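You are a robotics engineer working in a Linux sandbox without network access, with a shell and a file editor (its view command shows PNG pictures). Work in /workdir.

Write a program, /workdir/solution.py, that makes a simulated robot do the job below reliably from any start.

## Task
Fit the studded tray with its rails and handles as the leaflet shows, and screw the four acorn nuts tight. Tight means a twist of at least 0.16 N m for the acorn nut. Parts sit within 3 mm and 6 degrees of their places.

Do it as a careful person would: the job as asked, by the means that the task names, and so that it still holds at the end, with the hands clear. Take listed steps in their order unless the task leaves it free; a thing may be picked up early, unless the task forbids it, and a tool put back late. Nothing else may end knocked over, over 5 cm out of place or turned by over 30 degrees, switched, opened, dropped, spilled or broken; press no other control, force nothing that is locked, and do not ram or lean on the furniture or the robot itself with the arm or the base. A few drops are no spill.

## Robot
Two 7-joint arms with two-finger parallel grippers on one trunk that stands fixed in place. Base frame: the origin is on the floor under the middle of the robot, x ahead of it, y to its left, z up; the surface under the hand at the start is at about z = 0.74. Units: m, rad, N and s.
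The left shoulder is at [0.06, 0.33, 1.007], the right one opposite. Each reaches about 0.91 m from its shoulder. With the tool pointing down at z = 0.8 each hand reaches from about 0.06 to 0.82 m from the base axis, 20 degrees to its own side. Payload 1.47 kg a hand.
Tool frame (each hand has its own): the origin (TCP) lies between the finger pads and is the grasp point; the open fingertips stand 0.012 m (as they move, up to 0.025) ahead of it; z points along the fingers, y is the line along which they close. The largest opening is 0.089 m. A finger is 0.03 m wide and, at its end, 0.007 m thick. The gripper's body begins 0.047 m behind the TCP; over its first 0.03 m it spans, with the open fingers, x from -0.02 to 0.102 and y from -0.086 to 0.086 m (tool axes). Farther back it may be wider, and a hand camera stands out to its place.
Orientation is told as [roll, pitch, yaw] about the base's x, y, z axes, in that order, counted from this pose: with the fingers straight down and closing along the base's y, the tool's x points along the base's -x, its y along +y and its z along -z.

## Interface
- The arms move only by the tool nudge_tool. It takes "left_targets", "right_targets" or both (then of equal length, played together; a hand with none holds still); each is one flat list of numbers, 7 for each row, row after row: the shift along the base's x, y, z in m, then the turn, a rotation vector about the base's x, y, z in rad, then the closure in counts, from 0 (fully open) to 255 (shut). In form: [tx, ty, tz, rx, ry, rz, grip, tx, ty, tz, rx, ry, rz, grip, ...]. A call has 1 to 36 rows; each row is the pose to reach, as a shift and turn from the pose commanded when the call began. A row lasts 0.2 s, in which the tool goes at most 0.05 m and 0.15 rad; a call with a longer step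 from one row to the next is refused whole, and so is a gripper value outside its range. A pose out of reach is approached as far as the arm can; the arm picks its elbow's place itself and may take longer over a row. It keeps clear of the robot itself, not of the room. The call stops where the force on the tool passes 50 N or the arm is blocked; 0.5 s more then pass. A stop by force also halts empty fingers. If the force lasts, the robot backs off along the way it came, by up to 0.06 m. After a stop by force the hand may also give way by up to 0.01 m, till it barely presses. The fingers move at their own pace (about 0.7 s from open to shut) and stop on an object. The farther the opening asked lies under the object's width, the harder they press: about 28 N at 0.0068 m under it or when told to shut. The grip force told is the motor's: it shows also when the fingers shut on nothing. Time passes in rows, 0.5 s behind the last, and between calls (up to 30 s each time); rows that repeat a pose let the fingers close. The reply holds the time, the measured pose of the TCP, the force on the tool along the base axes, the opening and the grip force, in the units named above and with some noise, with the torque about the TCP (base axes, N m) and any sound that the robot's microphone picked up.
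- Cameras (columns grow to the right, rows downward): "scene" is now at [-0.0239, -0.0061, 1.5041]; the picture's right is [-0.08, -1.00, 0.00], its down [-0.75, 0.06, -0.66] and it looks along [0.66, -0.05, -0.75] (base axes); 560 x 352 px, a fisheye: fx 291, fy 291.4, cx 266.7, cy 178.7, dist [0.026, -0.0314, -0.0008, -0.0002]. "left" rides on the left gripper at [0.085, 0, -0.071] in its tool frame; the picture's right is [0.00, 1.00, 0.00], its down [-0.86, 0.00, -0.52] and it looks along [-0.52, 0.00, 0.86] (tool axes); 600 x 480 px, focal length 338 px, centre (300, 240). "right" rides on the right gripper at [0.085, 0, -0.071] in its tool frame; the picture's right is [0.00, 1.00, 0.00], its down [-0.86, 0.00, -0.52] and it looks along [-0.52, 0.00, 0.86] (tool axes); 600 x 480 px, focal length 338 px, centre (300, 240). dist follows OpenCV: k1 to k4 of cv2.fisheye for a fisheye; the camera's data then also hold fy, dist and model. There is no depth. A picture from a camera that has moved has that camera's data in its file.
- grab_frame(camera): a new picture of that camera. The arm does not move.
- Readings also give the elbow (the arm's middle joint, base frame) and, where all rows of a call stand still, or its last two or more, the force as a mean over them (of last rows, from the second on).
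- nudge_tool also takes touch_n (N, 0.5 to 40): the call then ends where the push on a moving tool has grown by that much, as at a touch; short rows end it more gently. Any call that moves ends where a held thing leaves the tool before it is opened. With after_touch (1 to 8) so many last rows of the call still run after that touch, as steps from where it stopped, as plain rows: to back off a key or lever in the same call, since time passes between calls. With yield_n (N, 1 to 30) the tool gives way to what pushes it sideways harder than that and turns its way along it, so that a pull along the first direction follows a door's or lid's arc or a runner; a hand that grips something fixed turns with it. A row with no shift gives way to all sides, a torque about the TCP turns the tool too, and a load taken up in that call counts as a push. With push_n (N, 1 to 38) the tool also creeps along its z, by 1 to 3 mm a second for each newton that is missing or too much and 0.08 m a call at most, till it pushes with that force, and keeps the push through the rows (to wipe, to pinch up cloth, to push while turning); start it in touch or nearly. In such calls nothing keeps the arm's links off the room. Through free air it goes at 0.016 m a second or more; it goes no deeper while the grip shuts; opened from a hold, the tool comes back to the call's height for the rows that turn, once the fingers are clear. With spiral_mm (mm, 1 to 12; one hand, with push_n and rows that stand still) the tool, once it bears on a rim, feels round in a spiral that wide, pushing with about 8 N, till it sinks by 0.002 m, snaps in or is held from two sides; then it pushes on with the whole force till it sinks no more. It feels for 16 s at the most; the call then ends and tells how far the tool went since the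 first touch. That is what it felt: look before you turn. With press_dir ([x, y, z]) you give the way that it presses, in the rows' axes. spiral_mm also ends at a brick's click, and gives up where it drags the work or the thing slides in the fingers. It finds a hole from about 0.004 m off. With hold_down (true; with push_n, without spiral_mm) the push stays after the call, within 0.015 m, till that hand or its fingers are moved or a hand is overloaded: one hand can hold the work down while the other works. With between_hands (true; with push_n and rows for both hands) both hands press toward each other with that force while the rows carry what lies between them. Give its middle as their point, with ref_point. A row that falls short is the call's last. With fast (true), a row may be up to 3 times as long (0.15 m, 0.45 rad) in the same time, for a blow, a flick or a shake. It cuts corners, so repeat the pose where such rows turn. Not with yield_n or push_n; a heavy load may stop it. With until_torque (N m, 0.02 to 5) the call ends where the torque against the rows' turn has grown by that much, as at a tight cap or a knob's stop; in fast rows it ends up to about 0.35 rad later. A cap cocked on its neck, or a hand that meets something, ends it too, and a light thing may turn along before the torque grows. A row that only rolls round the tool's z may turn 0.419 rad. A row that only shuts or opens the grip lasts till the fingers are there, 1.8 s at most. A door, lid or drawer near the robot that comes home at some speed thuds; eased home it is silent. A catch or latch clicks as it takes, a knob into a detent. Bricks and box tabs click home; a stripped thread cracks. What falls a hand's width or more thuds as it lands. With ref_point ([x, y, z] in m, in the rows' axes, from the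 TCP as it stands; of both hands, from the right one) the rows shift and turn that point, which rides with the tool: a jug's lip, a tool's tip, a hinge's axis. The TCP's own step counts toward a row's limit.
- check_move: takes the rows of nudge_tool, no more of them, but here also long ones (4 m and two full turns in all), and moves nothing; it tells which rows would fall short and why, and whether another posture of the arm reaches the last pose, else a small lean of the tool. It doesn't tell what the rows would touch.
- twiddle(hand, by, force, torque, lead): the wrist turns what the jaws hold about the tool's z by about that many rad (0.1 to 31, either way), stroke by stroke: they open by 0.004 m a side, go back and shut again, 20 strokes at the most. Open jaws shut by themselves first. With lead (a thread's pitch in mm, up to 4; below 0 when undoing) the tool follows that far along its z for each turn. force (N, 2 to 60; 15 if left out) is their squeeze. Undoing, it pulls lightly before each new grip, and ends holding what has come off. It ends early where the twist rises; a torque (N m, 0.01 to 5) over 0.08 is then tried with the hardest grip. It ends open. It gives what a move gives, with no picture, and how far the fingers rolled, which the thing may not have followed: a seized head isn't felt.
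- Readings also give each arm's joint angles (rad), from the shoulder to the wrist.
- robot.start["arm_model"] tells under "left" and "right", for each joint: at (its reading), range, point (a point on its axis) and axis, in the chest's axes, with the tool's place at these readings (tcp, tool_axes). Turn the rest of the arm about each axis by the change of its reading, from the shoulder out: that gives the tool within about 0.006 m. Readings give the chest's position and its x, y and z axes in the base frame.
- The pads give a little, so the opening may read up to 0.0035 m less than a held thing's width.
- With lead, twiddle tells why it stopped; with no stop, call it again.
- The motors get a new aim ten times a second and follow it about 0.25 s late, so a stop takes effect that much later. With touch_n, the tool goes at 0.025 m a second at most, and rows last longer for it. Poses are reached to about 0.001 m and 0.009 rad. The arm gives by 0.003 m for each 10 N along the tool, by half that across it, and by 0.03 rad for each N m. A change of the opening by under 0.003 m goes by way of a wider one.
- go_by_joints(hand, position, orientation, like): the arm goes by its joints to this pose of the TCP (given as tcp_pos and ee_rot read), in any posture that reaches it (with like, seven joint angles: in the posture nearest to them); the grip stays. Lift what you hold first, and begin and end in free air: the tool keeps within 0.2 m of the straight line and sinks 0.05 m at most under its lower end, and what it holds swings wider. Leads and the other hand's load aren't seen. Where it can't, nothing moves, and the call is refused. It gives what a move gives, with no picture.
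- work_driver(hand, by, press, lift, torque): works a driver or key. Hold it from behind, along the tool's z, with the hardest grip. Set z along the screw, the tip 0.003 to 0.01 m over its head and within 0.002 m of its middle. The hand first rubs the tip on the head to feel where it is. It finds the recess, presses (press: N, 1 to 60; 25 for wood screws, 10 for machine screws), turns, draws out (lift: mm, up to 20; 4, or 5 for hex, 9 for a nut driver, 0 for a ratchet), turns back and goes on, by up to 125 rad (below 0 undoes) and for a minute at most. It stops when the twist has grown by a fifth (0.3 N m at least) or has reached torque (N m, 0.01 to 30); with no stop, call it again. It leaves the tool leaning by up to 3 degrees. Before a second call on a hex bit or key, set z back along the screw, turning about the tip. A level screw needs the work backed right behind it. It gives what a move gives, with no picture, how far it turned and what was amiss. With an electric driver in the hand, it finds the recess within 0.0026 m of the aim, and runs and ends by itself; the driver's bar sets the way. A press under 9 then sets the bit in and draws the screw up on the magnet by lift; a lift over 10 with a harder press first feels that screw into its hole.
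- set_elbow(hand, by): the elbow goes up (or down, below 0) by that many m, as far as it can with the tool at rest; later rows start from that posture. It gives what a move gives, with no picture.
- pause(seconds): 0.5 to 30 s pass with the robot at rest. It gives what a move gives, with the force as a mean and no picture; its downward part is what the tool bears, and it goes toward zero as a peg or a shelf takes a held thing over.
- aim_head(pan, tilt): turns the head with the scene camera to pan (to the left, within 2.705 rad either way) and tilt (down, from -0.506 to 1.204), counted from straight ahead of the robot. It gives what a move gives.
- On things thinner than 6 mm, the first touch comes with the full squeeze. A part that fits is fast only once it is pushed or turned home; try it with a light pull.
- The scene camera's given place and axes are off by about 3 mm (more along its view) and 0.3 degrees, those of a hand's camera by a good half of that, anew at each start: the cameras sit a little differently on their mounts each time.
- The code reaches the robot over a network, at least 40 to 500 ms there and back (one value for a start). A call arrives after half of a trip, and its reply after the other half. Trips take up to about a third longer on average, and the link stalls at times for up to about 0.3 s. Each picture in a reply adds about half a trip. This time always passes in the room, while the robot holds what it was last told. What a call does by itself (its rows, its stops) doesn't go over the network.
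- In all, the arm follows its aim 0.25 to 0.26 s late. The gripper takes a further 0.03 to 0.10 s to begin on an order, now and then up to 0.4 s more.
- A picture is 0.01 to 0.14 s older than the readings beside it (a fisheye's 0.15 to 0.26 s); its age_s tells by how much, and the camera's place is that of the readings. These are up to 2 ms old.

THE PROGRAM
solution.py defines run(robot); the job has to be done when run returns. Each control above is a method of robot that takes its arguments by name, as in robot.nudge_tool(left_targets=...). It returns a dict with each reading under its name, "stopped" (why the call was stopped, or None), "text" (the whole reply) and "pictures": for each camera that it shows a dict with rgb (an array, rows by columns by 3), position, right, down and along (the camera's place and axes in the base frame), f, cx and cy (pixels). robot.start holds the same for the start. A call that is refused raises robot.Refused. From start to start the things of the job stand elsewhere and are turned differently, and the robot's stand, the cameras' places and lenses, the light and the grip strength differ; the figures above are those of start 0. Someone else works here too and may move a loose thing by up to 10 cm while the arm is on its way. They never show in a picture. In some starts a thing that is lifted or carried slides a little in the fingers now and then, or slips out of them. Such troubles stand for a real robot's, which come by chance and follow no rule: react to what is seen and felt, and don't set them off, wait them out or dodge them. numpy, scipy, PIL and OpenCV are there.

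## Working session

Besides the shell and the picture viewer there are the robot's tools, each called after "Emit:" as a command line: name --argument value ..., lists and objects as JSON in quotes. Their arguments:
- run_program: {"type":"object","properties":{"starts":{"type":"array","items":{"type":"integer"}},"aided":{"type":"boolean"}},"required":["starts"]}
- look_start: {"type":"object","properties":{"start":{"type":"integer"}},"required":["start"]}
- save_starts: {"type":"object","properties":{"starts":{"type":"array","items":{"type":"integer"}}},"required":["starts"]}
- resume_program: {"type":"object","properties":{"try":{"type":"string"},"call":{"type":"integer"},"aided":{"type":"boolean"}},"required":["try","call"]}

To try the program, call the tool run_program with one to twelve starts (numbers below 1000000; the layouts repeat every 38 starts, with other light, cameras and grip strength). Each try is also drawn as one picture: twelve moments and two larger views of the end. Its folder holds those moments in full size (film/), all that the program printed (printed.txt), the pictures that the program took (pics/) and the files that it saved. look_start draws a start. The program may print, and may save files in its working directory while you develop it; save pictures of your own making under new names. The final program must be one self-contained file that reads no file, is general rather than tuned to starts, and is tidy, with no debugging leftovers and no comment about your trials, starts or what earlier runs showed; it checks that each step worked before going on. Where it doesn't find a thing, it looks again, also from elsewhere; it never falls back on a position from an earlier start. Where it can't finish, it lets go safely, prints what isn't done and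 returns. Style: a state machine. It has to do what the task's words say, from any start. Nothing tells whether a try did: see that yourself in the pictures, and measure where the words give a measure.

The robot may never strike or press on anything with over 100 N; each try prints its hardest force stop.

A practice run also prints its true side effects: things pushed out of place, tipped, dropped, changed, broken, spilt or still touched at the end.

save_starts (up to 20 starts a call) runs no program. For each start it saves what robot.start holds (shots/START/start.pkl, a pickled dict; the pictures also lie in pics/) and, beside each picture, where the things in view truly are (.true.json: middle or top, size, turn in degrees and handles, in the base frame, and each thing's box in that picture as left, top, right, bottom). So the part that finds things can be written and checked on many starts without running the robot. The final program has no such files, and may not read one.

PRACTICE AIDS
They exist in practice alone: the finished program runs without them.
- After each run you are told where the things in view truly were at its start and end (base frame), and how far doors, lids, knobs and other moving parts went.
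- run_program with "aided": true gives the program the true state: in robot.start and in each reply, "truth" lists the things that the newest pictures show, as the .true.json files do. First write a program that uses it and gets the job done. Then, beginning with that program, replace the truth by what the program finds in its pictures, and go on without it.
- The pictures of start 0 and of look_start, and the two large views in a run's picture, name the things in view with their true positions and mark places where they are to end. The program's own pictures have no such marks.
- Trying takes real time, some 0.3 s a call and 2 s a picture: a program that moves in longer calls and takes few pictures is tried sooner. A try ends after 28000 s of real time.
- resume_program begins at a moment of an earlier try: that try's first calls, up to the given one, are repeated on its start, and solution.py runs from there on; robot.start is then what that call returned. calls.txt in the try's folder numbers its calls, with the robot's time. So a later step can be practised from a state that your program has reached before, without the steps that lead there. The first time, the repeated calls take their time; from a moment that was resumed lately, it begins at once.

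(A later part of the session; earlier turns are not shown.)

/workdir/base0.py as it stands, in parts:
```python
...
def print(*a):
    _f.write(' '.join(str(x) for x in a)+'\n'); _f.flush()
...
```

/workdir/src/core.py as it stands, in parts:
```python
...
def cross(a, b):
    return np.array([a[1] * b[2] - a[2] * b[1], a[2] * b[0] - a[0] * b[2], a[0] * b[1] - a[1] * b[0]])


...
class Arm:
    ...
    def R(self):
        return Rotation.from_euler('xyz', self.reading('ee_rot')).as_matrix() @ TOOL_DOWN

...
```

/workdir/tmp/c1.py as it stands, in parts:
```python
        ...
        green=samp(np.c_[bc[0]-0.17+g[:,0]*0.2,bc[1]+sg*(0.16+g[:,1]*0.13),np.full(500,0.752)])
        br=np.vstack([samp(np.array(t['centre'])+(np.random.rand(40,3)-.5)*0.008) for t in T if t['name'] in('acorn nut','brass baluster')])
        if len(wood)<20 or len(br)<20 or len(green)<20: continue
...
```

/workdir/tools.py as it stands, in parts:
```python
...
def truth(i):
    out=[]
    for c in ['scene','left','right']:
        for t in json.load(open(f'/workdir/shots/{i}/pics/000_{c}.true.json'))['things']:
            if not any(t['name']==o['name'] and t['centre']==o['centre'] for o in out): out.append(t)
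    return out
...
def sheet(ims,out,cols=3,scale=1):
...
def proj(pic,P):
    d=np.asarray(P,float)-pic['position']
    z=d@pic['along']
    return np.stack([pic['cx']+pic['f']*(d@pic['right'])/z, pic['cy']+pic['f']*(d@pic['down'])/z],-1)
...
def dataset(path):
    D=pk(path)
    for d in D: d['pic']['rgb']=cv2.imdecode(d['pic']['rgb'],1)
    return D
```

View /workdir/tmp/a.png

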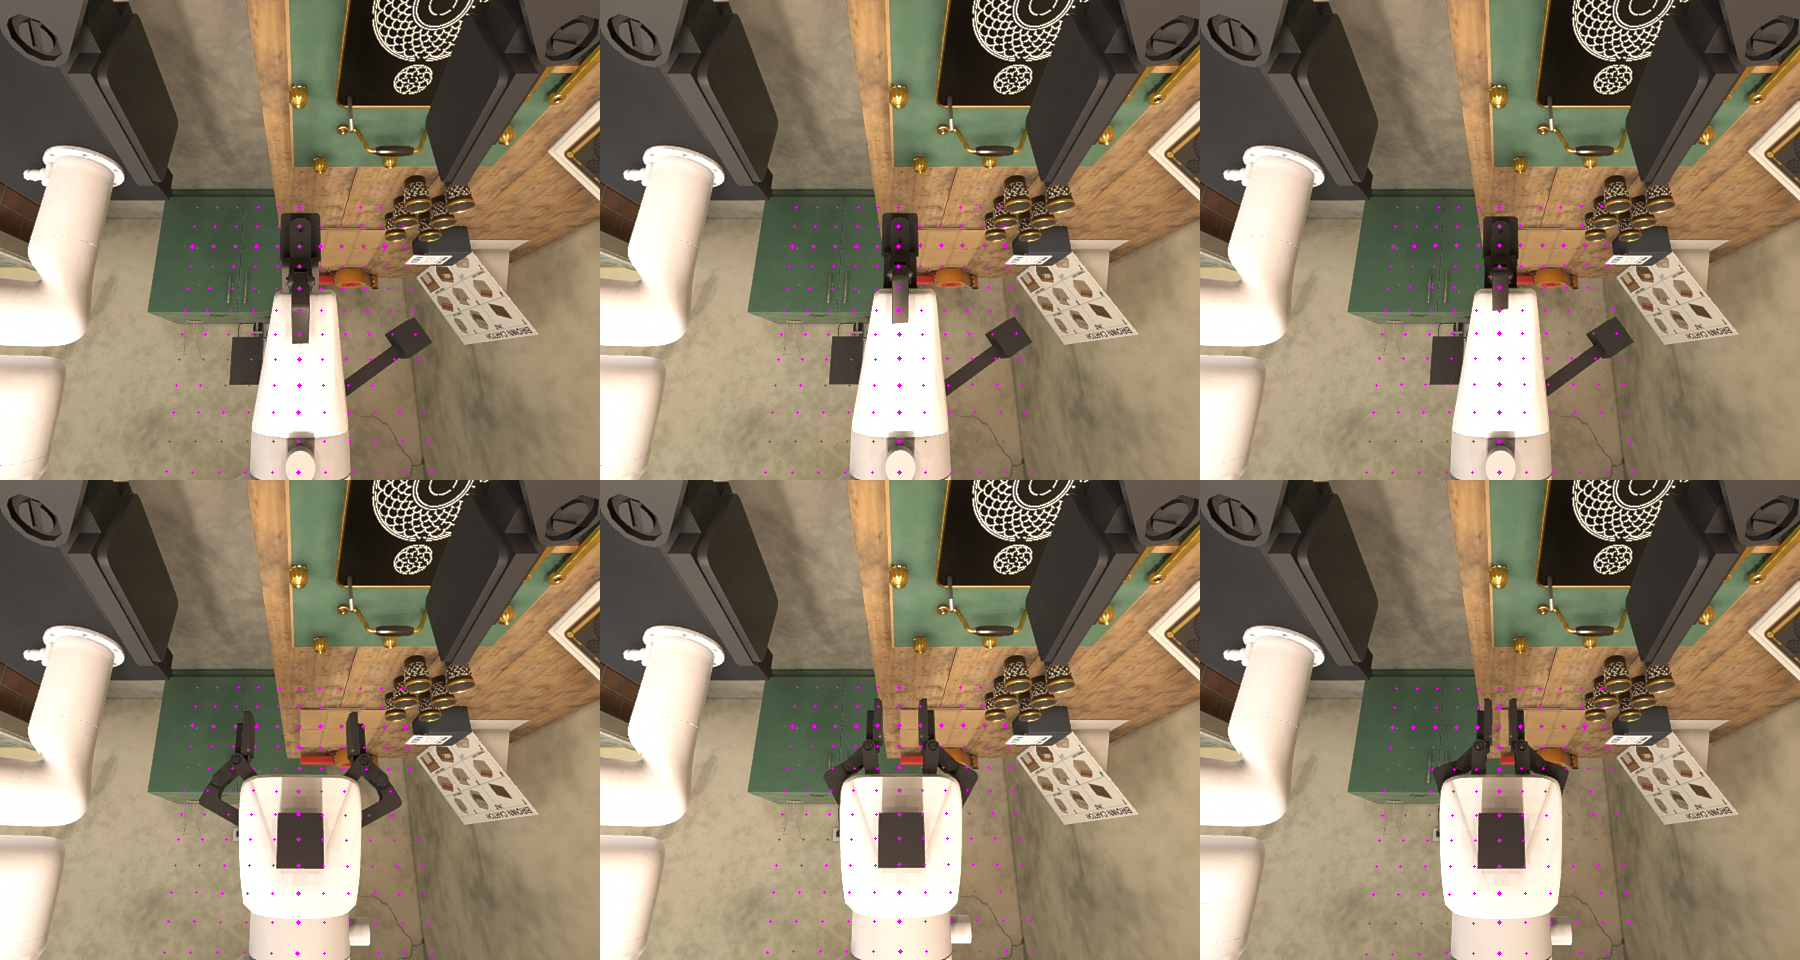

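```bash
cd /workdir
cat > src/a_geometry.py <<'E'
"""Fits the studded tray with balusters, rails and handles, and screws its four acorn nuts tight."""
import copy
import itertools

import cv2
import numpy as np
from scipy.optimize import least_squares
from scipy.spatial.transform import Rotation

MM = 0.001
UP = np.array([0.0, 0.0, 1.0])
TOOL_DOWN = np.diag([-1.0, 1.0, -1.0])
TABLE, FELT, TRAY_FLOOR, STUD_TOP = 0.740, 0.752, 0.763, 0.816
STUDS = np.array([[120, 72, 0], [120, -72, 0], [-120, -72, 0], [-120, 72, 0]]) * MM


class Trouble(Exception):
    """A step did not work out."""


# ---------------------------------------------------------------- geometry

def unit(v):
    v = np.asarray(v, float)
    return v / np.maximum(np.linalg.norm(v, axis=-1, keepdims=True), 1e-12)


def dot(a, b):
    return np.sum(a * b, axis=-1)


def angle_between(a, b):
    return np.arccos(np.clip(dot(a, b), -1, 1))


def heading(angle):
    return np.array([np.cos(angle), np.sin(angle), 0.0])


def azimuth(v):
    return np.arctan2(v[1], v[0])


def wrap(angle):
    return (angle + np.pi) % (2 * np.pi) - np.pi


def apart(a, b):
    return np.hypot(a[0] - b[0], a[1] - b[1])


def turn(vector):
    return cv2.Rodrigues(np.asarray(vector, float))[0]


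def rotvec(matrix):
    return Rotation.from_matrix(matrix).as_rotvec()


def circle(count):
    return np.arange(count) * 2 * np.pi / count


def tool_axes(side, pitch=0.0):
    """Tool pointing down with its camera toward the azimuth side; a positive pitch raises the camera."""
    return turn(UP * (side + np.pi)) @ turn([0.0, pitch, 0.0]) @ TOOL_DOWN


# ---------------------------------------------------------------- shapes: lists of convex pieces, given in mm

def lathe(*profile, x=0.0):
    return np.array([[x + r * np.cos(a), r * np.sin(a), z] for z, r in profile for a in circle(20)]) * MM


def block(xs, ys, zs):
    return np.array(list(itertools.product(xs, ys, zs))) * MM


def rod(a, b, radius):
    along = unit(np.subtract(b, a))
    across = unit(np.cross(along, [0.1, 0.2, 1.0]))
    return np.array([end + radius * turn(along * t) @ across for end in (a, b) for t in circle(12)]) * MM


def wire(path, radius):
    return [rod(a, b, radius) for a, b in zip(path, path[1:])]


def eyes(x):
    return [lathe((-4, 9), (4, 9), x=s * x) for s in (1, -1)]


def rounded(x, y, z, radius):
    centres = [(x - radius, y - radius), (radius - x, y - radius), (radius - x, radius - y), (x - radius, radius - y)]
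    path = [[*centre, z] + radius * heading((k + t) * np.pi / 2) for k, centre in enumerate(centres) for t in (0, 0.5, 1)]
    return path + path[:1]


def gripper(gap):
    """The fingers with their links, then the body, its back box and the camera, in the tool frame."""
    y, tip = gap / MM / 2, np.interp(gap, [0.03, 0.06, 0.089], [25, 21, 12])
    pieces = []
    for s in (1, -1):
        finger = [(y, tip), (y + 7, tip), (y + 12, tip - 22), (y + 19, tip - 45), (y, tip - 50)]
        link = [(y + 19, tip - 45), (y + 52, tip - 72), (50, -80), (y, tip - 50)]
        pieces += [np.array([[x, s * a, b] for a, b in outline for x in (-half, half)]) * MM
                   for outline, half in ((finger, 15), (link, 10))]
    body = np.vstack([block((-20, 20), (-52, 52), (-47,)), block((-40, 40), (-53, 53), (-150, -290))])
    return pieces + [body, block((-54, -20), (-20, 20), (-120, -85)), block((66, 102), (-22, 22), (-90, -55))]


OUTLINE = {
    'baluster': [lathe((-14, 9), (-11.5, 9), (-9.8, 6)), lathe((14, 9), (11.5, 9), (9.8, 6)),
                 lathe((-10, 6), (10, 6)), lathe((-7.5, 6), (-3.5, 8.2), (0, 8.75), (3.5, 8.2), (7.5, 6))],
    'nut': [lathe((-15, 7.5), (-10, 7.5)), lathe((-11, 10.5), (-9.5, 12.4), (4, 12.4), (7, 10.5), (11, 2.5)),
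            lathe((10.5, 2.5), (12.5, 3.7), (15, 2))],
    'rail': eyes(120) + [block((-114, 114), (-6, 6), (-4, 4))],
    'handle': eyes(72) + [piece for s in (1, -1) for piece in
                          wire([(s * 66, 0, 0), (s * 53, 0, 1), (s * 38, 0, 35), (s * 33, 0, 39.5), (s * 28, 0, 39.5)], 3.2)],
    'tray': wire(rounded(135, 87, 3, 14), 2),
    'tumbler': wire([23 * heading(a) for a in np.linspace(0, 2 * np.pi, 13)], 1.7),
    'board': [block((-176, 176), (-296, 296), (0,))],
}
BULK = {
    'handle': [rod((-28, 0, 39.5), (28, 0, 39.5), 7.7)],
    'tray': [block((-135, 135), (-87, 87), (0,))] + [lathe((53, 3)) + stud for stud in STUDS],
    'tumbler': [lathe((-57, 20), (1, 25))],
    'board': [block((-180, 180), (-300, 300), (0,))],
}


class Thing:
    """A kind of thing at a pose; its outline is what shows in the colour it is found by."""

    def __init__(self, kind, p, R=np.eye(3)):
        self.kind, self.p, self.R = kind, np.array(p, float), R
        self.score = self.cover = 0.0

    def moved(self, shift=0.0, rotation=(0, 0, 0)):
        return Thing(self.kind, self.p + shift, turn(rotation) @ self.R)

    def outline(self):
        return [piece @ self.R.T + self.p for piece in OUTLINE[self.kind]]

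    def solid(self):
        return self.outline() + [piece @ self.R.T + self.p for piece in BULK.get(self.kind, [])]

    def local(self, p):
        return (p - self.p) @ self.R

    @property
    def foot(self):
        return min(piece[:, 2].min() for piece in self.solid())

    @property
    def tilt(self):
        return angle_between(self.R[:, 2], UP)

    def resting(self, level):
        return self.moved(UP * (level - self.foot))
E
cat > src/b_vision.py <<'E'


# ---------------------------------------------------------------- pictures

def fill(image, outlines, value):
    for points in outlines:
        cv2.fillConvexPoly(image, cv2.convexHull(np.round(np.clip(points, -3e4, 3e4) * 16).astype(np.int32)), value, shift=4)
    return image


class View:
    """A picture as evidence for brass and for felt, from -1 to 1, and 0 where something hides the scene."""

    def __init__(self, picture, arm=None):
        self.picture, self.arm = picture, arm
        self.f, self.centre = picture['f'], np.array([picture['cx'], picture['cy']], float)
        rgb = picture['rgb']
        if picture.get('dist') is not None:
            lens = np.array([[self.f, 0, picture['cx']], [0, picture['fy'], picture['cy']], [0, 0, 1]])
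            plain = np.array([[self.f, 0, picture['cx']], [0, self.f, picture['cy']], [0, 0, 1]])
            rgb = cv2.fisheye.undistortImage(rgb, lens, np.array(picture['dist'], float), Knew=plain)
        self.grey = rgb.mean(axis=2, dtype=np.float32)
        red, green, blue = cv2.split(np.log(cv2.GaussianBlur(np.float32(rgb), (0, 0), 0.6) + 6))
        self.felt = np.clip((green - red) / 0.1, -1, 1) * np.clip((green - np.log(25)) / 0.4, 0, 1)
        self.felt *= np.clip((green - blue - 0.08) / 0.08, 0, 1)
        lit = self.felt > 0.9 if np.sum(self.felt > 0.9) > 3000 else self.grey > 40
        cast = np.clip(np.median((green - blue)[lit]) - 0.27, -0.06, 0.06)
        around = np.maximum(np.log(cv2.medianBlur(rgb[..., 1].copy(), 61) + 6.0), np.median(green[lit]))
        gleam = cv2.morphologyEx(np.float32(np.clip(green - around - 0.22, 0, 0.5)), cv2.MORPH_OPEN, np.ones((3, 3)))
        self.brass = np.float32(np.clip((green - blue - cast + 2.4 * gleam - 0.62) / 0.16, -1, 1))
        self.seen = np.ones_like(self.grey)
        self.place(arm.mount if arm else np.zeros(6))
        if arm:
            self.hide([piece @ arm.R.T + arm.p for piece in gripper(arm.width)[:4]], 12)

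    def place(self, mount):
        """Corrects the camera's given pose by a shift and a turn in its own axes."""
        given = np.array([self.picture[axis] for axis in ('right', 'down', 'along')], float)
        self.position, self.axes = self.picture['position'] + mount[:3] @ given, turn(mount[3:]) @ given

    def project(self, points):
        local = (points - self.position) @ self.axes.T
        return self.centre + self.f * local[..., :2] / np.maximum(local[..., 2:], 0.01)

    def land(self, pixels, z):
        rays = np.concatenate([(pixels - self.centre) / self.f, np.ones_like(pixels[..., :1])], -1) @ self.axes
        return self.position + rays * (z - self.position[2]) / rays[..., 2:]

    def hide(self, pieces, margin):
        mask = fill(np.zeros(self.seen.shape, np.uint8), [self.project(piece) for piece in pieces], 1)
        self.seen = self.seen * (1 - cv2.dilate(mask, np.ones((2 * margin + 1,) * 2, np.uint8)))

    def without(self, things):
        view = copy.copy(self)
        view.hide([piece for thing in things for piece in thing.outline() + thing.solid() * (thing.kind == 'tumbler')], 2)
        return view


class Grid:
    """A map of the table around a place, with rows along y and columns along x."""

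    def __init__(self, centre, half, cell):
        self.cell, self.corner = cell, centre[:2] - half
        self.size = tuple(int(2 * h / cell) for h in half)

    def cells(self, points):
        return (points[..., :2] - self.corner) / self.cell

    def point(self, row, column):
        return np.append(self.corner + self.cell * np.array([column, row]), 0.0)

    def evidence(self, views, colour, z, doubt=0.6):
        total = weight = 0
        for view in views:
            pixels = np.float32([[150, 100], [450, 100], [450, 300], [150, 300]])
            warp = cv2.getPerspectiveTransform(pixels, np.float32(self.cells(view.land(pixels, z))))
            total = total + cv2.warpPerspective(getattr(view, colour) * view.seen, warp, self.size)
            weight = weight + cv2.warpPerspective(view.seen, warp, self.size)
        return total / (weight + doubt)


# ---------------------------------------------------------------- finding things

class Match:
    """Compares a thing's outline with the evidence near a place, in several views."""

    def __init__(self, views, thing, slack):
        self.patches = []
        points = np.vstack(thing.outline())
        for view in views:
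            pixel = np.linalg.norm(thing.p - view.position) / view.f
            pixels = view.project(points)
            low = np.int32(np.maximum(pixels.min(0) - slack / pixel, 0))
            high = np.int32(np.minimum(pixels.max(0) + slack / pixel, view.seen.shape[::-1]))
            area = np.s_[low[1]:high[1], low[0]:high[0]]
            if min(high - low) > 8 and view.seen[area].any():
                zoom = int(np.clip(500 / np.sqrt(np.prod(high - low)), 1, 3))
                colour = view.felt if thing.kind == 'board' else view.brass
                layers = cv2.resize(cv2.merge([colour[area] * view.seen[area], view.seen[area]]), None, fx=zoom, fy=zoom)
                self.patches.append((view, low, zoom, layers, (pixel / zoom / MM) ** 2))

    def rate(self, thing):
        """Sets the thing's score, the evidence under it in square mm, and its cover, the mean of that evidence."""
        sums, outline = np.zeros(2), thing.outline()
        for view, low, zoom, layers, scale in self.patches:
            mask = fill(np.zeros(layers.shape[:2], np.uint8), [(view.project(p) - low + 0.5) * zoom - 0.5 for p in outline], 1)
            sums += np.array(cv2.mean(layers, mask)[:2]) * cv2.countNonZero(mask) * scale
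        thing.score, thing.cover = sums[0], sums[0] / (sums[1] + 20)
        return thing

    def fit(self, thing, freedom, steps):
        """Climbs by shifts along x, y, z and by turns that yaw, pitch and roll the thing, in shrinking steps."""
        best = self.rate(thing)
        size = 0.7 * np.abs(np.vstack(OUTLINE[thing.kind])).max()
        for step in steps:
            for _ in range(12):
                before = best
                for name in freedom.split():
                    for d in (step * MM, -step * MM):
                        axis = {'yaw': UP, 'pitch': best.R[:, 1], 'roll': best.R[:, 0] * size / 0.03}.get(name)
                        trial = best.moved(d * np.eye(3)['xyz'.index(name)]) if axis is None else best.moved(0, axis * d / size)
                        if self.rate(trial).score > best.score:
                            best = trial
                            break
                if best is before:
                    break
        return best


RESTS = {'baluster': (0, 90), 'nut': (0, 52, 90, 134), 'rail': (0,), 'handle': (0, 92), 'tray': (0,), 'tumbler': (0,)}


def rests(kind, step):
    """The ways a thing can stand or lie, about step rad apart in yaw."""
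    for tilt in np.radians(RESTS[kind]):
        one_way = kind == 'tumbler' or kind in ('baluster', 'nut') and not tilt
        span = 2 * np.pi if tilt and kind != 'baluster' else np.pi
        for yaw in [0.0] if one_way else np.arange(0, span - 1e-6, span / round(span / step)):
            yield turn(UP * yaw) @ turn([tilt, 0, 0] if kind == 'handle' else [0, tilt, 0])


def sweep(views, grid, shapes, count, floor):
    """Slides the shapes' outlines over the map and returns them at the places that show the most brass."""
    slices, best, which = {}, np.full(grid.size[::-1], -1, np.float32), np.zeros(grid.size[::-1], int)
    for index, shape in enumerate(shapes):
        points = []
        for piece in shape.outline():
            ends = piece[:len(piece) // 2].mean(0), piece[len(piece) // 2:].mean(0)
            points += list(np.linspace(*ends, 3 + 2 * int(apart(*ends) / 0.04))[1::2])
        score = 0
        for point in points:
            level = round(point[2] / 0.004)
            if level not in slices:
                slices[level] = cv2.dilate(grid.evidence(views, 'brass', level * 0.004), np.ones((3, 3)))
            shift = np.float32([[1, 0, -round(point[0] / grid.cell)], [0, 1, -round(point[1] / grid.cell)]])
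            score = score + cv2.warpAffine(slices[level], shift, grid.size, flags=cv2.INTER_NEAREST, borderValue=-1)
        score = cv2.blur(score / len(points), (3, 3))
        which[score > best] = index
        best = np.maximum(best, score)
    found = []
    while len(found) < count and best.max() > floor:
        row, column = np.unravel_index(best.argmax(), best.shape)
        found.append(shapes[which[row, column]].moved(grid.point(row, column)))
        cv2.circle(best, (int(column), int(row)), int(0.018 / grid.cell), -1.0, -1)
    return found


def find_board(view):
    grid = Grid(np.array([0.6, 0.0]), np.array([0.45, 0.7]), 4 * MM)
    felt = cv2.blur(np.maximum(grid.evidence([view], 'felt', FELT, 0.01), 0), (88, 148), borderType=cv2.BORDER_CONSTANT)
    if felt.max() < 0.25:
        return None
    board = Thing('board', grid.point(*np.unravel_index(felt.argmax(), felt.shape)) + FELT * UP)
    return Match([view], board, 0.08).fit(board, 'x y yaw', (16, 8, 4, 2))


def find_tray(views, grid):
    shapes = [Thing('tray', TRAY_FLOOR * UP, R) for R in rests('tray', 0.05)]
    trays = [Match(views, tray, 0.01).fit(tray, 'x y yaw', (2, 1)) for tray in sweep(views, grid, shapes, 2, -0.4)]
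    return max(trays, key=lambda tray: tray.score, default=None)


RINGS = [(0, (62.7, 65.2), 20), (0, (24.1, 27.1), 8), (0, (12.0,), 6), (92.3, (21.6,), 8), (-92.3, (21.6,), 8)]


def ring_marks(view, tray, reach):
    """Pixels on the rings engraved in the tray's floor, each with its ring's place and radius."""
    marks, offsets = [], np.arange(-reach - 1.25, reach + 1.3, 0.25)
    for x, radii, sectors in RINGS:
        for middle in circle(sectors):
            rays = np.array([heading(middle + a) for a in np.linspace(-2, 2, 11) / sectors])
            points = (x * heading(0) + np.add.outer(offsets, radii)[..., None, None] * rays) * MM @ tray.R.T + tray.p
            pixels = np.float32(view.project(points)).reshape(len(offsets), -1, 2)
            if cv2.remap(view.seen, pixels, None, cv2.INTER_NEAREST).min() < 1:
                continue
            profile = cv2.remap(view.grey, pixels, None, cv2.INTER_CUBIC).mean(axis=1)
            ridge = profile[5:-5] - (profile[:-10] + profile[10:]) / 2
            k = ridge.argmax()
            if 0 < k < len(ridge) - 1 and ridge[k] > 12:
                offset = offsets[k + 5] + 0.125 * (ridge[k - 1] - ridge[k + 1]) / (ridge[k - 1] - 2 * ridge[k] + ridge[k + 1])
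                point = (x * heading(0) + (radii[0] + offset) * heading(middle)) * MM @ tray.R.T + tray.p
                marks.append([*view.project(point), x, radii[0]])
    return np.reshape(marks, (-1, 4))


def fit_rings(views, tray, arms=()):
    """Refines the tray's pose, and the camera mounts of the given arms, by the rings; its cover counts the marks that agree."""
    def posed(values):
        for k, arm in enumerate(arms):
            arm.mount = values[3 + 6 * k:9 + 6 * k] * np.repeat([2 * MM, 0.003], 3)
        for view in views:
            view.place(view.arm.mount)
        return tray.moved(np.append(values[:2], 0) * MM, UP * values[2] * 0.01)

    def misses(values):
        pose, errors = posed(values), [0.02 * values[:3], 0.12 * values[3:]]
        for view, mark in zip(views, marks):
            local = pose.local(view.land(mark[:, :2], TRAY_FLOOR)) / MM
            errors.append(np.hypot(local[:, 0] - mark[:, 2], local[:, 1]) - mark[:, 3])
        return np.concatenate(errors)

    values = np.concatenate([np.zeros(3)] + [arm.mount / np.repeat([2 * MM, 0.003], 3) for arm in arms])
    for reach, scale in ((4.5, 1.0), (3, 0.4), (1.25, 0.2)):
        marks = [ring_marks(view, posed(values), reach) for view in views]
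        values = least_squares(misses, values, loss='cauchy', f_scale=scale).x
    result = posed(values)
    result.cover = np.sum(np.abs(misses(values)[len(values):]) < 0.35) / len(views)
    return result
E
cat > tmp/h.py <<'E'
import sys,time; sys.path.insert(0,'/workdir')
from tools import *
import glob
src=''.join(open(f).read() for f in sorted(glob.glob('/workdir/src/[a-z]_*.py')))
exec(compile(src,'all','exec'))
np.set_printoptions(precision=4,suppress=True,linewidth=160)
KIND={'brass baluster':'baluster','acorn nut':'nut','side rail':'rail','arched handle':'handle','studded tray':'tray','green work board':'board','tumbler':'tumbler'}
class FakeArm:
    def __init__(s,name): s.name=name; s.mount=np.zeros(6)
    def at(s,read):
        s.p=np.array(read[s.name+'_tcp_pos']); s.R=Rotation.from_euler('xyz',read[s.name+'_ee_rot']).as_matrix()@TOOL_DOWN; s.width=read[s.name+'_gripper_width']; return s
def views_of(path):
    D=dataset(path); A={n:FakeArm(n) for n in('left','right')}
    for d in D: d['view']=View(d['pic'],A[d['hand']].at(d['read']) if d['hand']!='scene' else None)
    return D,A
def overlay(view,things,sc=1,ev=False):
    im=view.picture['rgb'].copy()
    if ev: im=np.dstack([np.uint8(127+127*view.brass*view.seen)]*3)
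    im=cv2.resize(im,None,fx=sc,fy=sc,interpolation=cv2.INTER_CUBIC)
    for t in things:
        m=fill(np.zeros(im.shape[:2],np.uint8),[(view.project(p)+0.5)*sc-0.5 for p in t.outline()],1)
        cs,_=cv2.findContours(m,cv2.RETR_LIST,cv2.CHAIN_APPROX_NONE)
        cv2.drawContours(im,cs,-1,{'nut':(255,0,0),'baluster':(0,255,255)}.get(t.kind,(255,0,255)),1)
    return im
def zoomed(view,things,P,half=45,sc=4,ev=False):
    im=overlay(view,things,sc,ev); u,v=np.int32(view.project(np.array(P))*sc); h=half*sc
    im=cv2.copyMakeBorder(im,2*h,2*h,2*h,2*h,0)
    return im[max(v+h,0):v+3*h,max(u+h,0):u+3*h][::-1,::-1]
E
cat > tmp/t1.py <<'E'
exec(open('/workdir/tmp/h.py').read())
ims=[]
for st in (1,8,22,31):
    D,A=views_of(f'runs/011_start{st}/data.pkl'); T=truth(st)
    t0=time.time(); b=find_board(D[0]['view']); print(st,'board',b.p,np.degrees(azimuth(b.R[:,0])),[t['centre'] for t in T if 'board' in t['name']],time.time()-t0)
    S=[d['view'] for d in D if d['tag']=='survey']; C=[d['view'] for d in D if d['tag']=='tray']
    grid=Grid(b.p,np.array([0.26,0.45]),2*MM)
    t0=time.time(); tr=find_tray(S,grid); print(' tray',tr.p,np.degrees(azimuth(tr.R[:,0])),tr.cover,[(t['centre'],t['yaw']) for t in T if 'studded' in t['name']],time.time()-t0)
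    t0=time.time(); tr=fit_rings(C,tr,list(A.values())); print(' rings',tr.p,np.degrees(azimuth(tr.R[:,0])),tr.cover,time.time()-t0)
    for a in A.values(): print('  ',a.mount*1000)
    for v in C:
        t=fit_rings([v],tr.moved([0.002,-0.001,0],[0,0,0.01])); print('     ',(t.p-tr.p)[:2]*1000,'%.3f'%np.degrees(azimuth(t.R[:,0])-azimuth(tr.R[:,0])),t.cover)
    for d in D[1:]: d['view'].place(d['view'].arm.mount)
    b=Match(S,b,0.02).fit(b,'x y yaw',(4,2,1,0.5)); print(' board',b.p,np.degrees(azimuth(b.R[:,0])))
    ims+=[overlay(v,[b,tr],1,True) for v in S[1:6:2]]
sheet(ims,'tmp/a.png',3)
E
python tmp/t1.py
```

```text
Traceback (most recent call last):
  File "/workdir/tmp/t1.py", line 5, in <module>
    t0=time.time(); b=find_board(D[0]['view']); print(st,'board',b.p,np.degrees(azimuth(b.R[:,0])),[t['centre'] for t in T if 'board' in t['name']],time.time()-t0)
                      ~~~~~~~~~~^^^^^^^^^^^^^^
  File "all", line 334, in find_board
  File "all", line 259, in __init__
cv2.error: OpenCV(4.12.0) /io/opencv/modules/core/src/merge.dispatch.cpp:130: error: (-215:Assertion failed) mv[i].size == mv[0].size && mv[i].depth() == depth in function 'merge'
```

View /workdir/tmp/a.png

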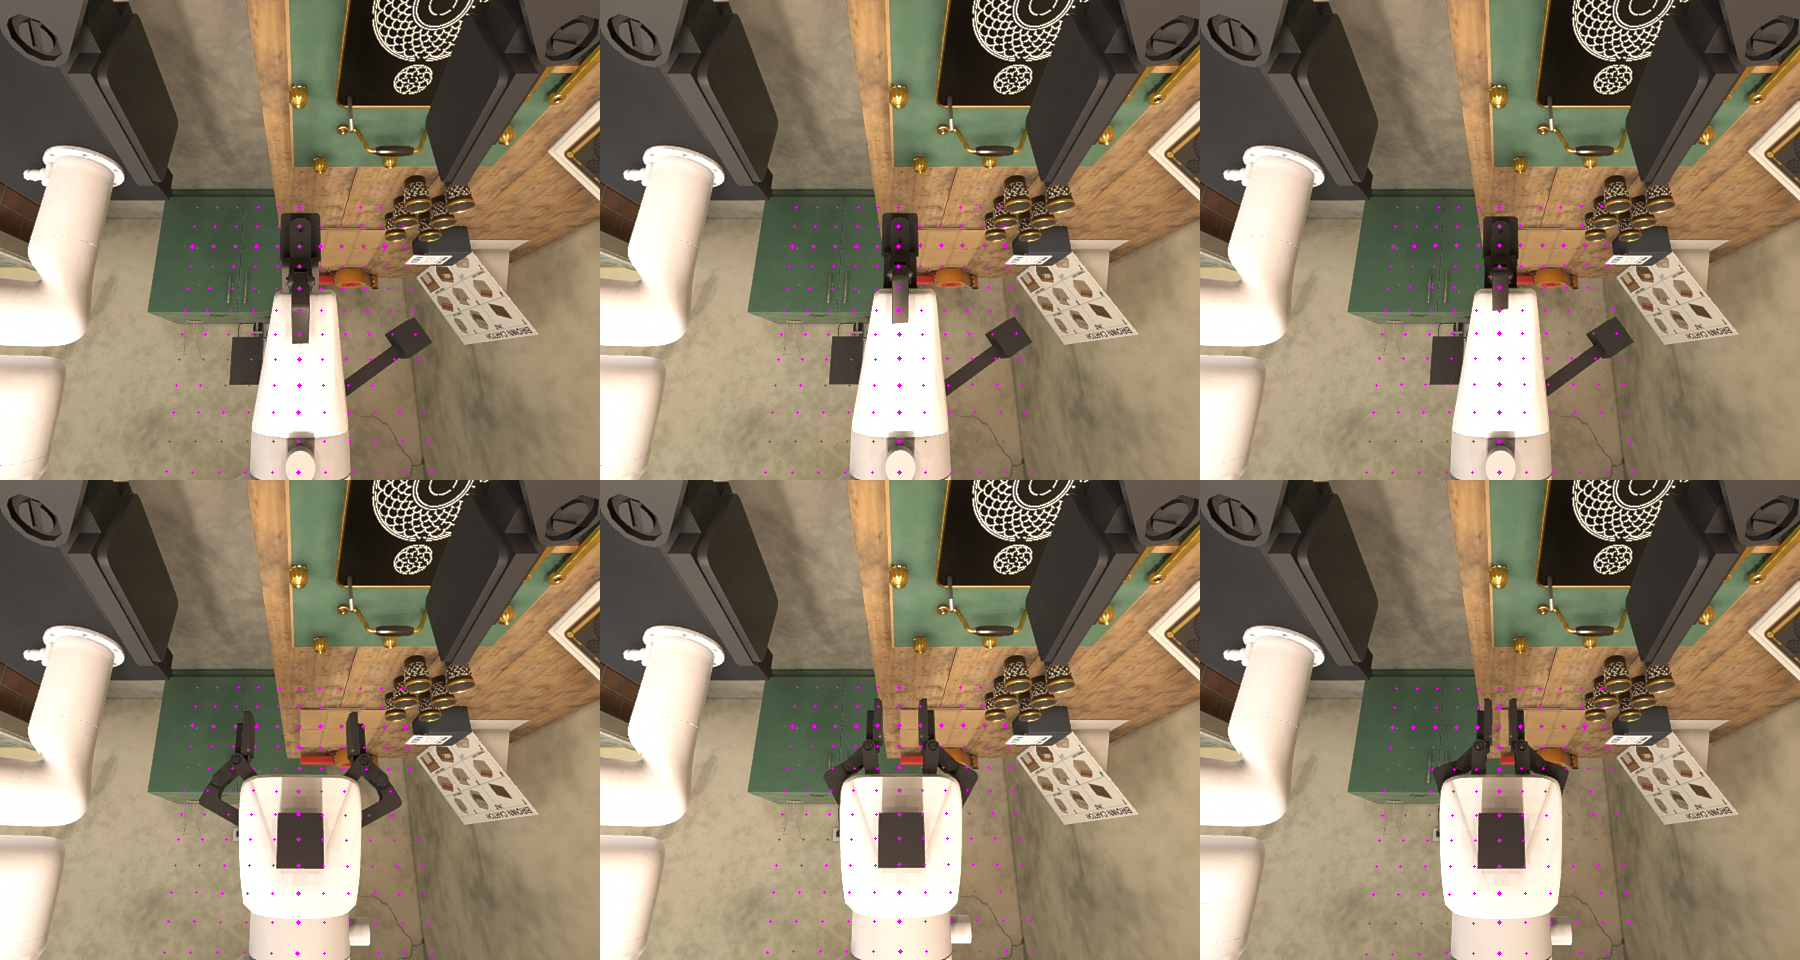

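```bash
cd /workdir && python - <<'E'
s=open('src/b_vision.py').read()
s=s.replace("""        self.felt = np.clip((green - red) / 0.1, -1, 1) * np.clip((green - np.log(25)) / 0.4, 0, 1)
        self.felt *= np.clip((green - blue - 0.08) / 0.08, 0, 1)
""","""        coloured = np.clip((green - 3.2) / 0.4, 0, 1) * np.clip((green - blue - 0.08) / 0.08, 0, 1)
        self.felt = np.clip((green - red) / 0.1, -1, 1) * coloured
""")
open('src/b_vision.py','w').write(s)
E
rm -f tmp/a.png; python tmp/t1.py
```

```text
1 board [0.576 0.084 0.752] 0.0 [[0.565, 0.08, 0.75]] 0.03629779815673828
 tray [0.51  0.103 0.763] 89.1689252437993 -0.39802751514403406 [([0.509, 0.102, 0.784], 89.0)] 1.359490156173706
 rings [0.5079 0.1019 0.763 ] 89.03097475584222 33.55555555555556 1.1560068130493164
   [ -2.2849   5.8444   0.2363 -16.3349 -10.3502  -0.2391]
   [ 1.4252 -0.6308 -3.1367  4.1358 -0.4355  3.4607]
      [ 0.6614 -0.5052] 0.071 37.0
      [ 0.1381 -0.0753] 0.007 37.0
      [0.7077 0.004 ] -0.080 34.0
      [1.1348 0.0234] 0.431 40.0
      [-0.091  -0.0797] -0.017 41.0
      [-0.0424  0.0599] 0.015 43.0
      [-0.3446 -0.0605] -0.021 49.0
      [0.0743 0.0557] -0.023 50.0
      [-0.0997  0.0417] 0.039 46.0
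 board [0.5635 0.0805 0.752 ] 0.0
8 board [0.516 0.128 0.752] 0.0 [[0.515, 0.13, 0.75]] 0.03758049011230469
 tray [0.5   0.066 0.763] -6.350654158707166e-17 -0.30155849624141134 [([0.449, 0.085, 0.784], -6.0)] 1.471367359161377
 rings [0.4997 0.0651 0.763 ] -1.5318166856541466 8.777777777777779 1.7633488178253174
   [ 3.6896  1.62   -0.9442  0.635  14.2389  4.1613]
   [  1.7428   5.2218  -2.2573 -13.245    4.0344   0.3466]
      [-0.0915  0.0311] 0.039 11.0
      [-0.5124 -0.3833] 3.740 8.0
      [0.0324 0.7645] -0.294 5.0
      [-2.15  -0.624] 0.397 5.0
      [ 0.2112 -0.0466] 2.528 6.0
      [-0.0669 -0.0975] 0.146 10.0
      [ 0.165  -0.0186] 0.091 11.0
      [ 0.0192 -1.7658] -0.876 10.0
      [-0.7948 -1.1281] 1.967 7.0
 board [0.5155 0.13   0.752 ] 0.0
22 board [ 0.67  -0.07   0.752] -0.553048064798092 [[0.665, -0.07, 0.75]] 0.02752375602722168
 tray [ 0.697 -0.069  0.763] 90.36391858854073 -0.198526480740882 [([0.635, -0.07, 0.784], -90.0)] 1.091984510421753
 rings [ 0.6986 -0.0697  0.763 ] 89.98147539584654 4.888888888888889 1.5785486698150635
   [ 0.8937 -0.8645  9.3859  0.028   1.8048 -1.0509]
   [-0.5923 -0.055  11.3903 -2.9474 -3.5066  1.1419]
      [-0.0007  0.1404] -0.061 7.0
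      [ 2.765  -1.2606] -1.619 4.0
      [0.0007 0.0709] -0.643 6.0
      [ 0.0355 -4.1103] -0.041 4.0
      [ 0.2348 -0.0291] 0.213 7.0
      [2.0811 1.7866] 1.375 4.0
      [ 3.75   -0.9141] -1.521 4.0
      [3.0685 0.199 ] 1.915 5.0
      [ 0.6985 -2.9454] -0.487 3.0
 board [ 0.6695 -0.0685  0.752 ] 0.276524032399046
31 board [0.476 0.034 0.752] 0.0 [[0.465, 0.03, 0.75]] 0.03472542762756348
 tray [0.496 0.032 0.763] 90.36391858854073 -0.19678071563579863 [([0.435, 0.03, 0.784], -90.0)] 1.5509350299835205
 rings [0.4988 0.0306 0.763 ] 91.25566444950701 4.875 1.7648262977600098
   [ 0.7752  0.2923  2.5179 -3.171  -3.2047 -5.1076]
   [-0.4143 -0.9075  0.1725  0.8458 -0.8042  1.2316]
      [ 0.7891 -1.0634] -0.553 6.0
      [ 0.6675 -0.9774] -0.394 5.0
      [ 2.4448 -2.6489] -1.322 3.0
      [ 0.8106 -1.0529] -2.286 5.0
      [ 2.2797 -2.1304] -1.409 5.0
      [ 4.4049 -5.9587] -0.242 4.0
      [-0.2688  0.2565] 0.192 6.0
      [ 0.083  -0.0863] -0.042 5.0
 board [0.4645 0.0305 0.752 ] 0.0
```

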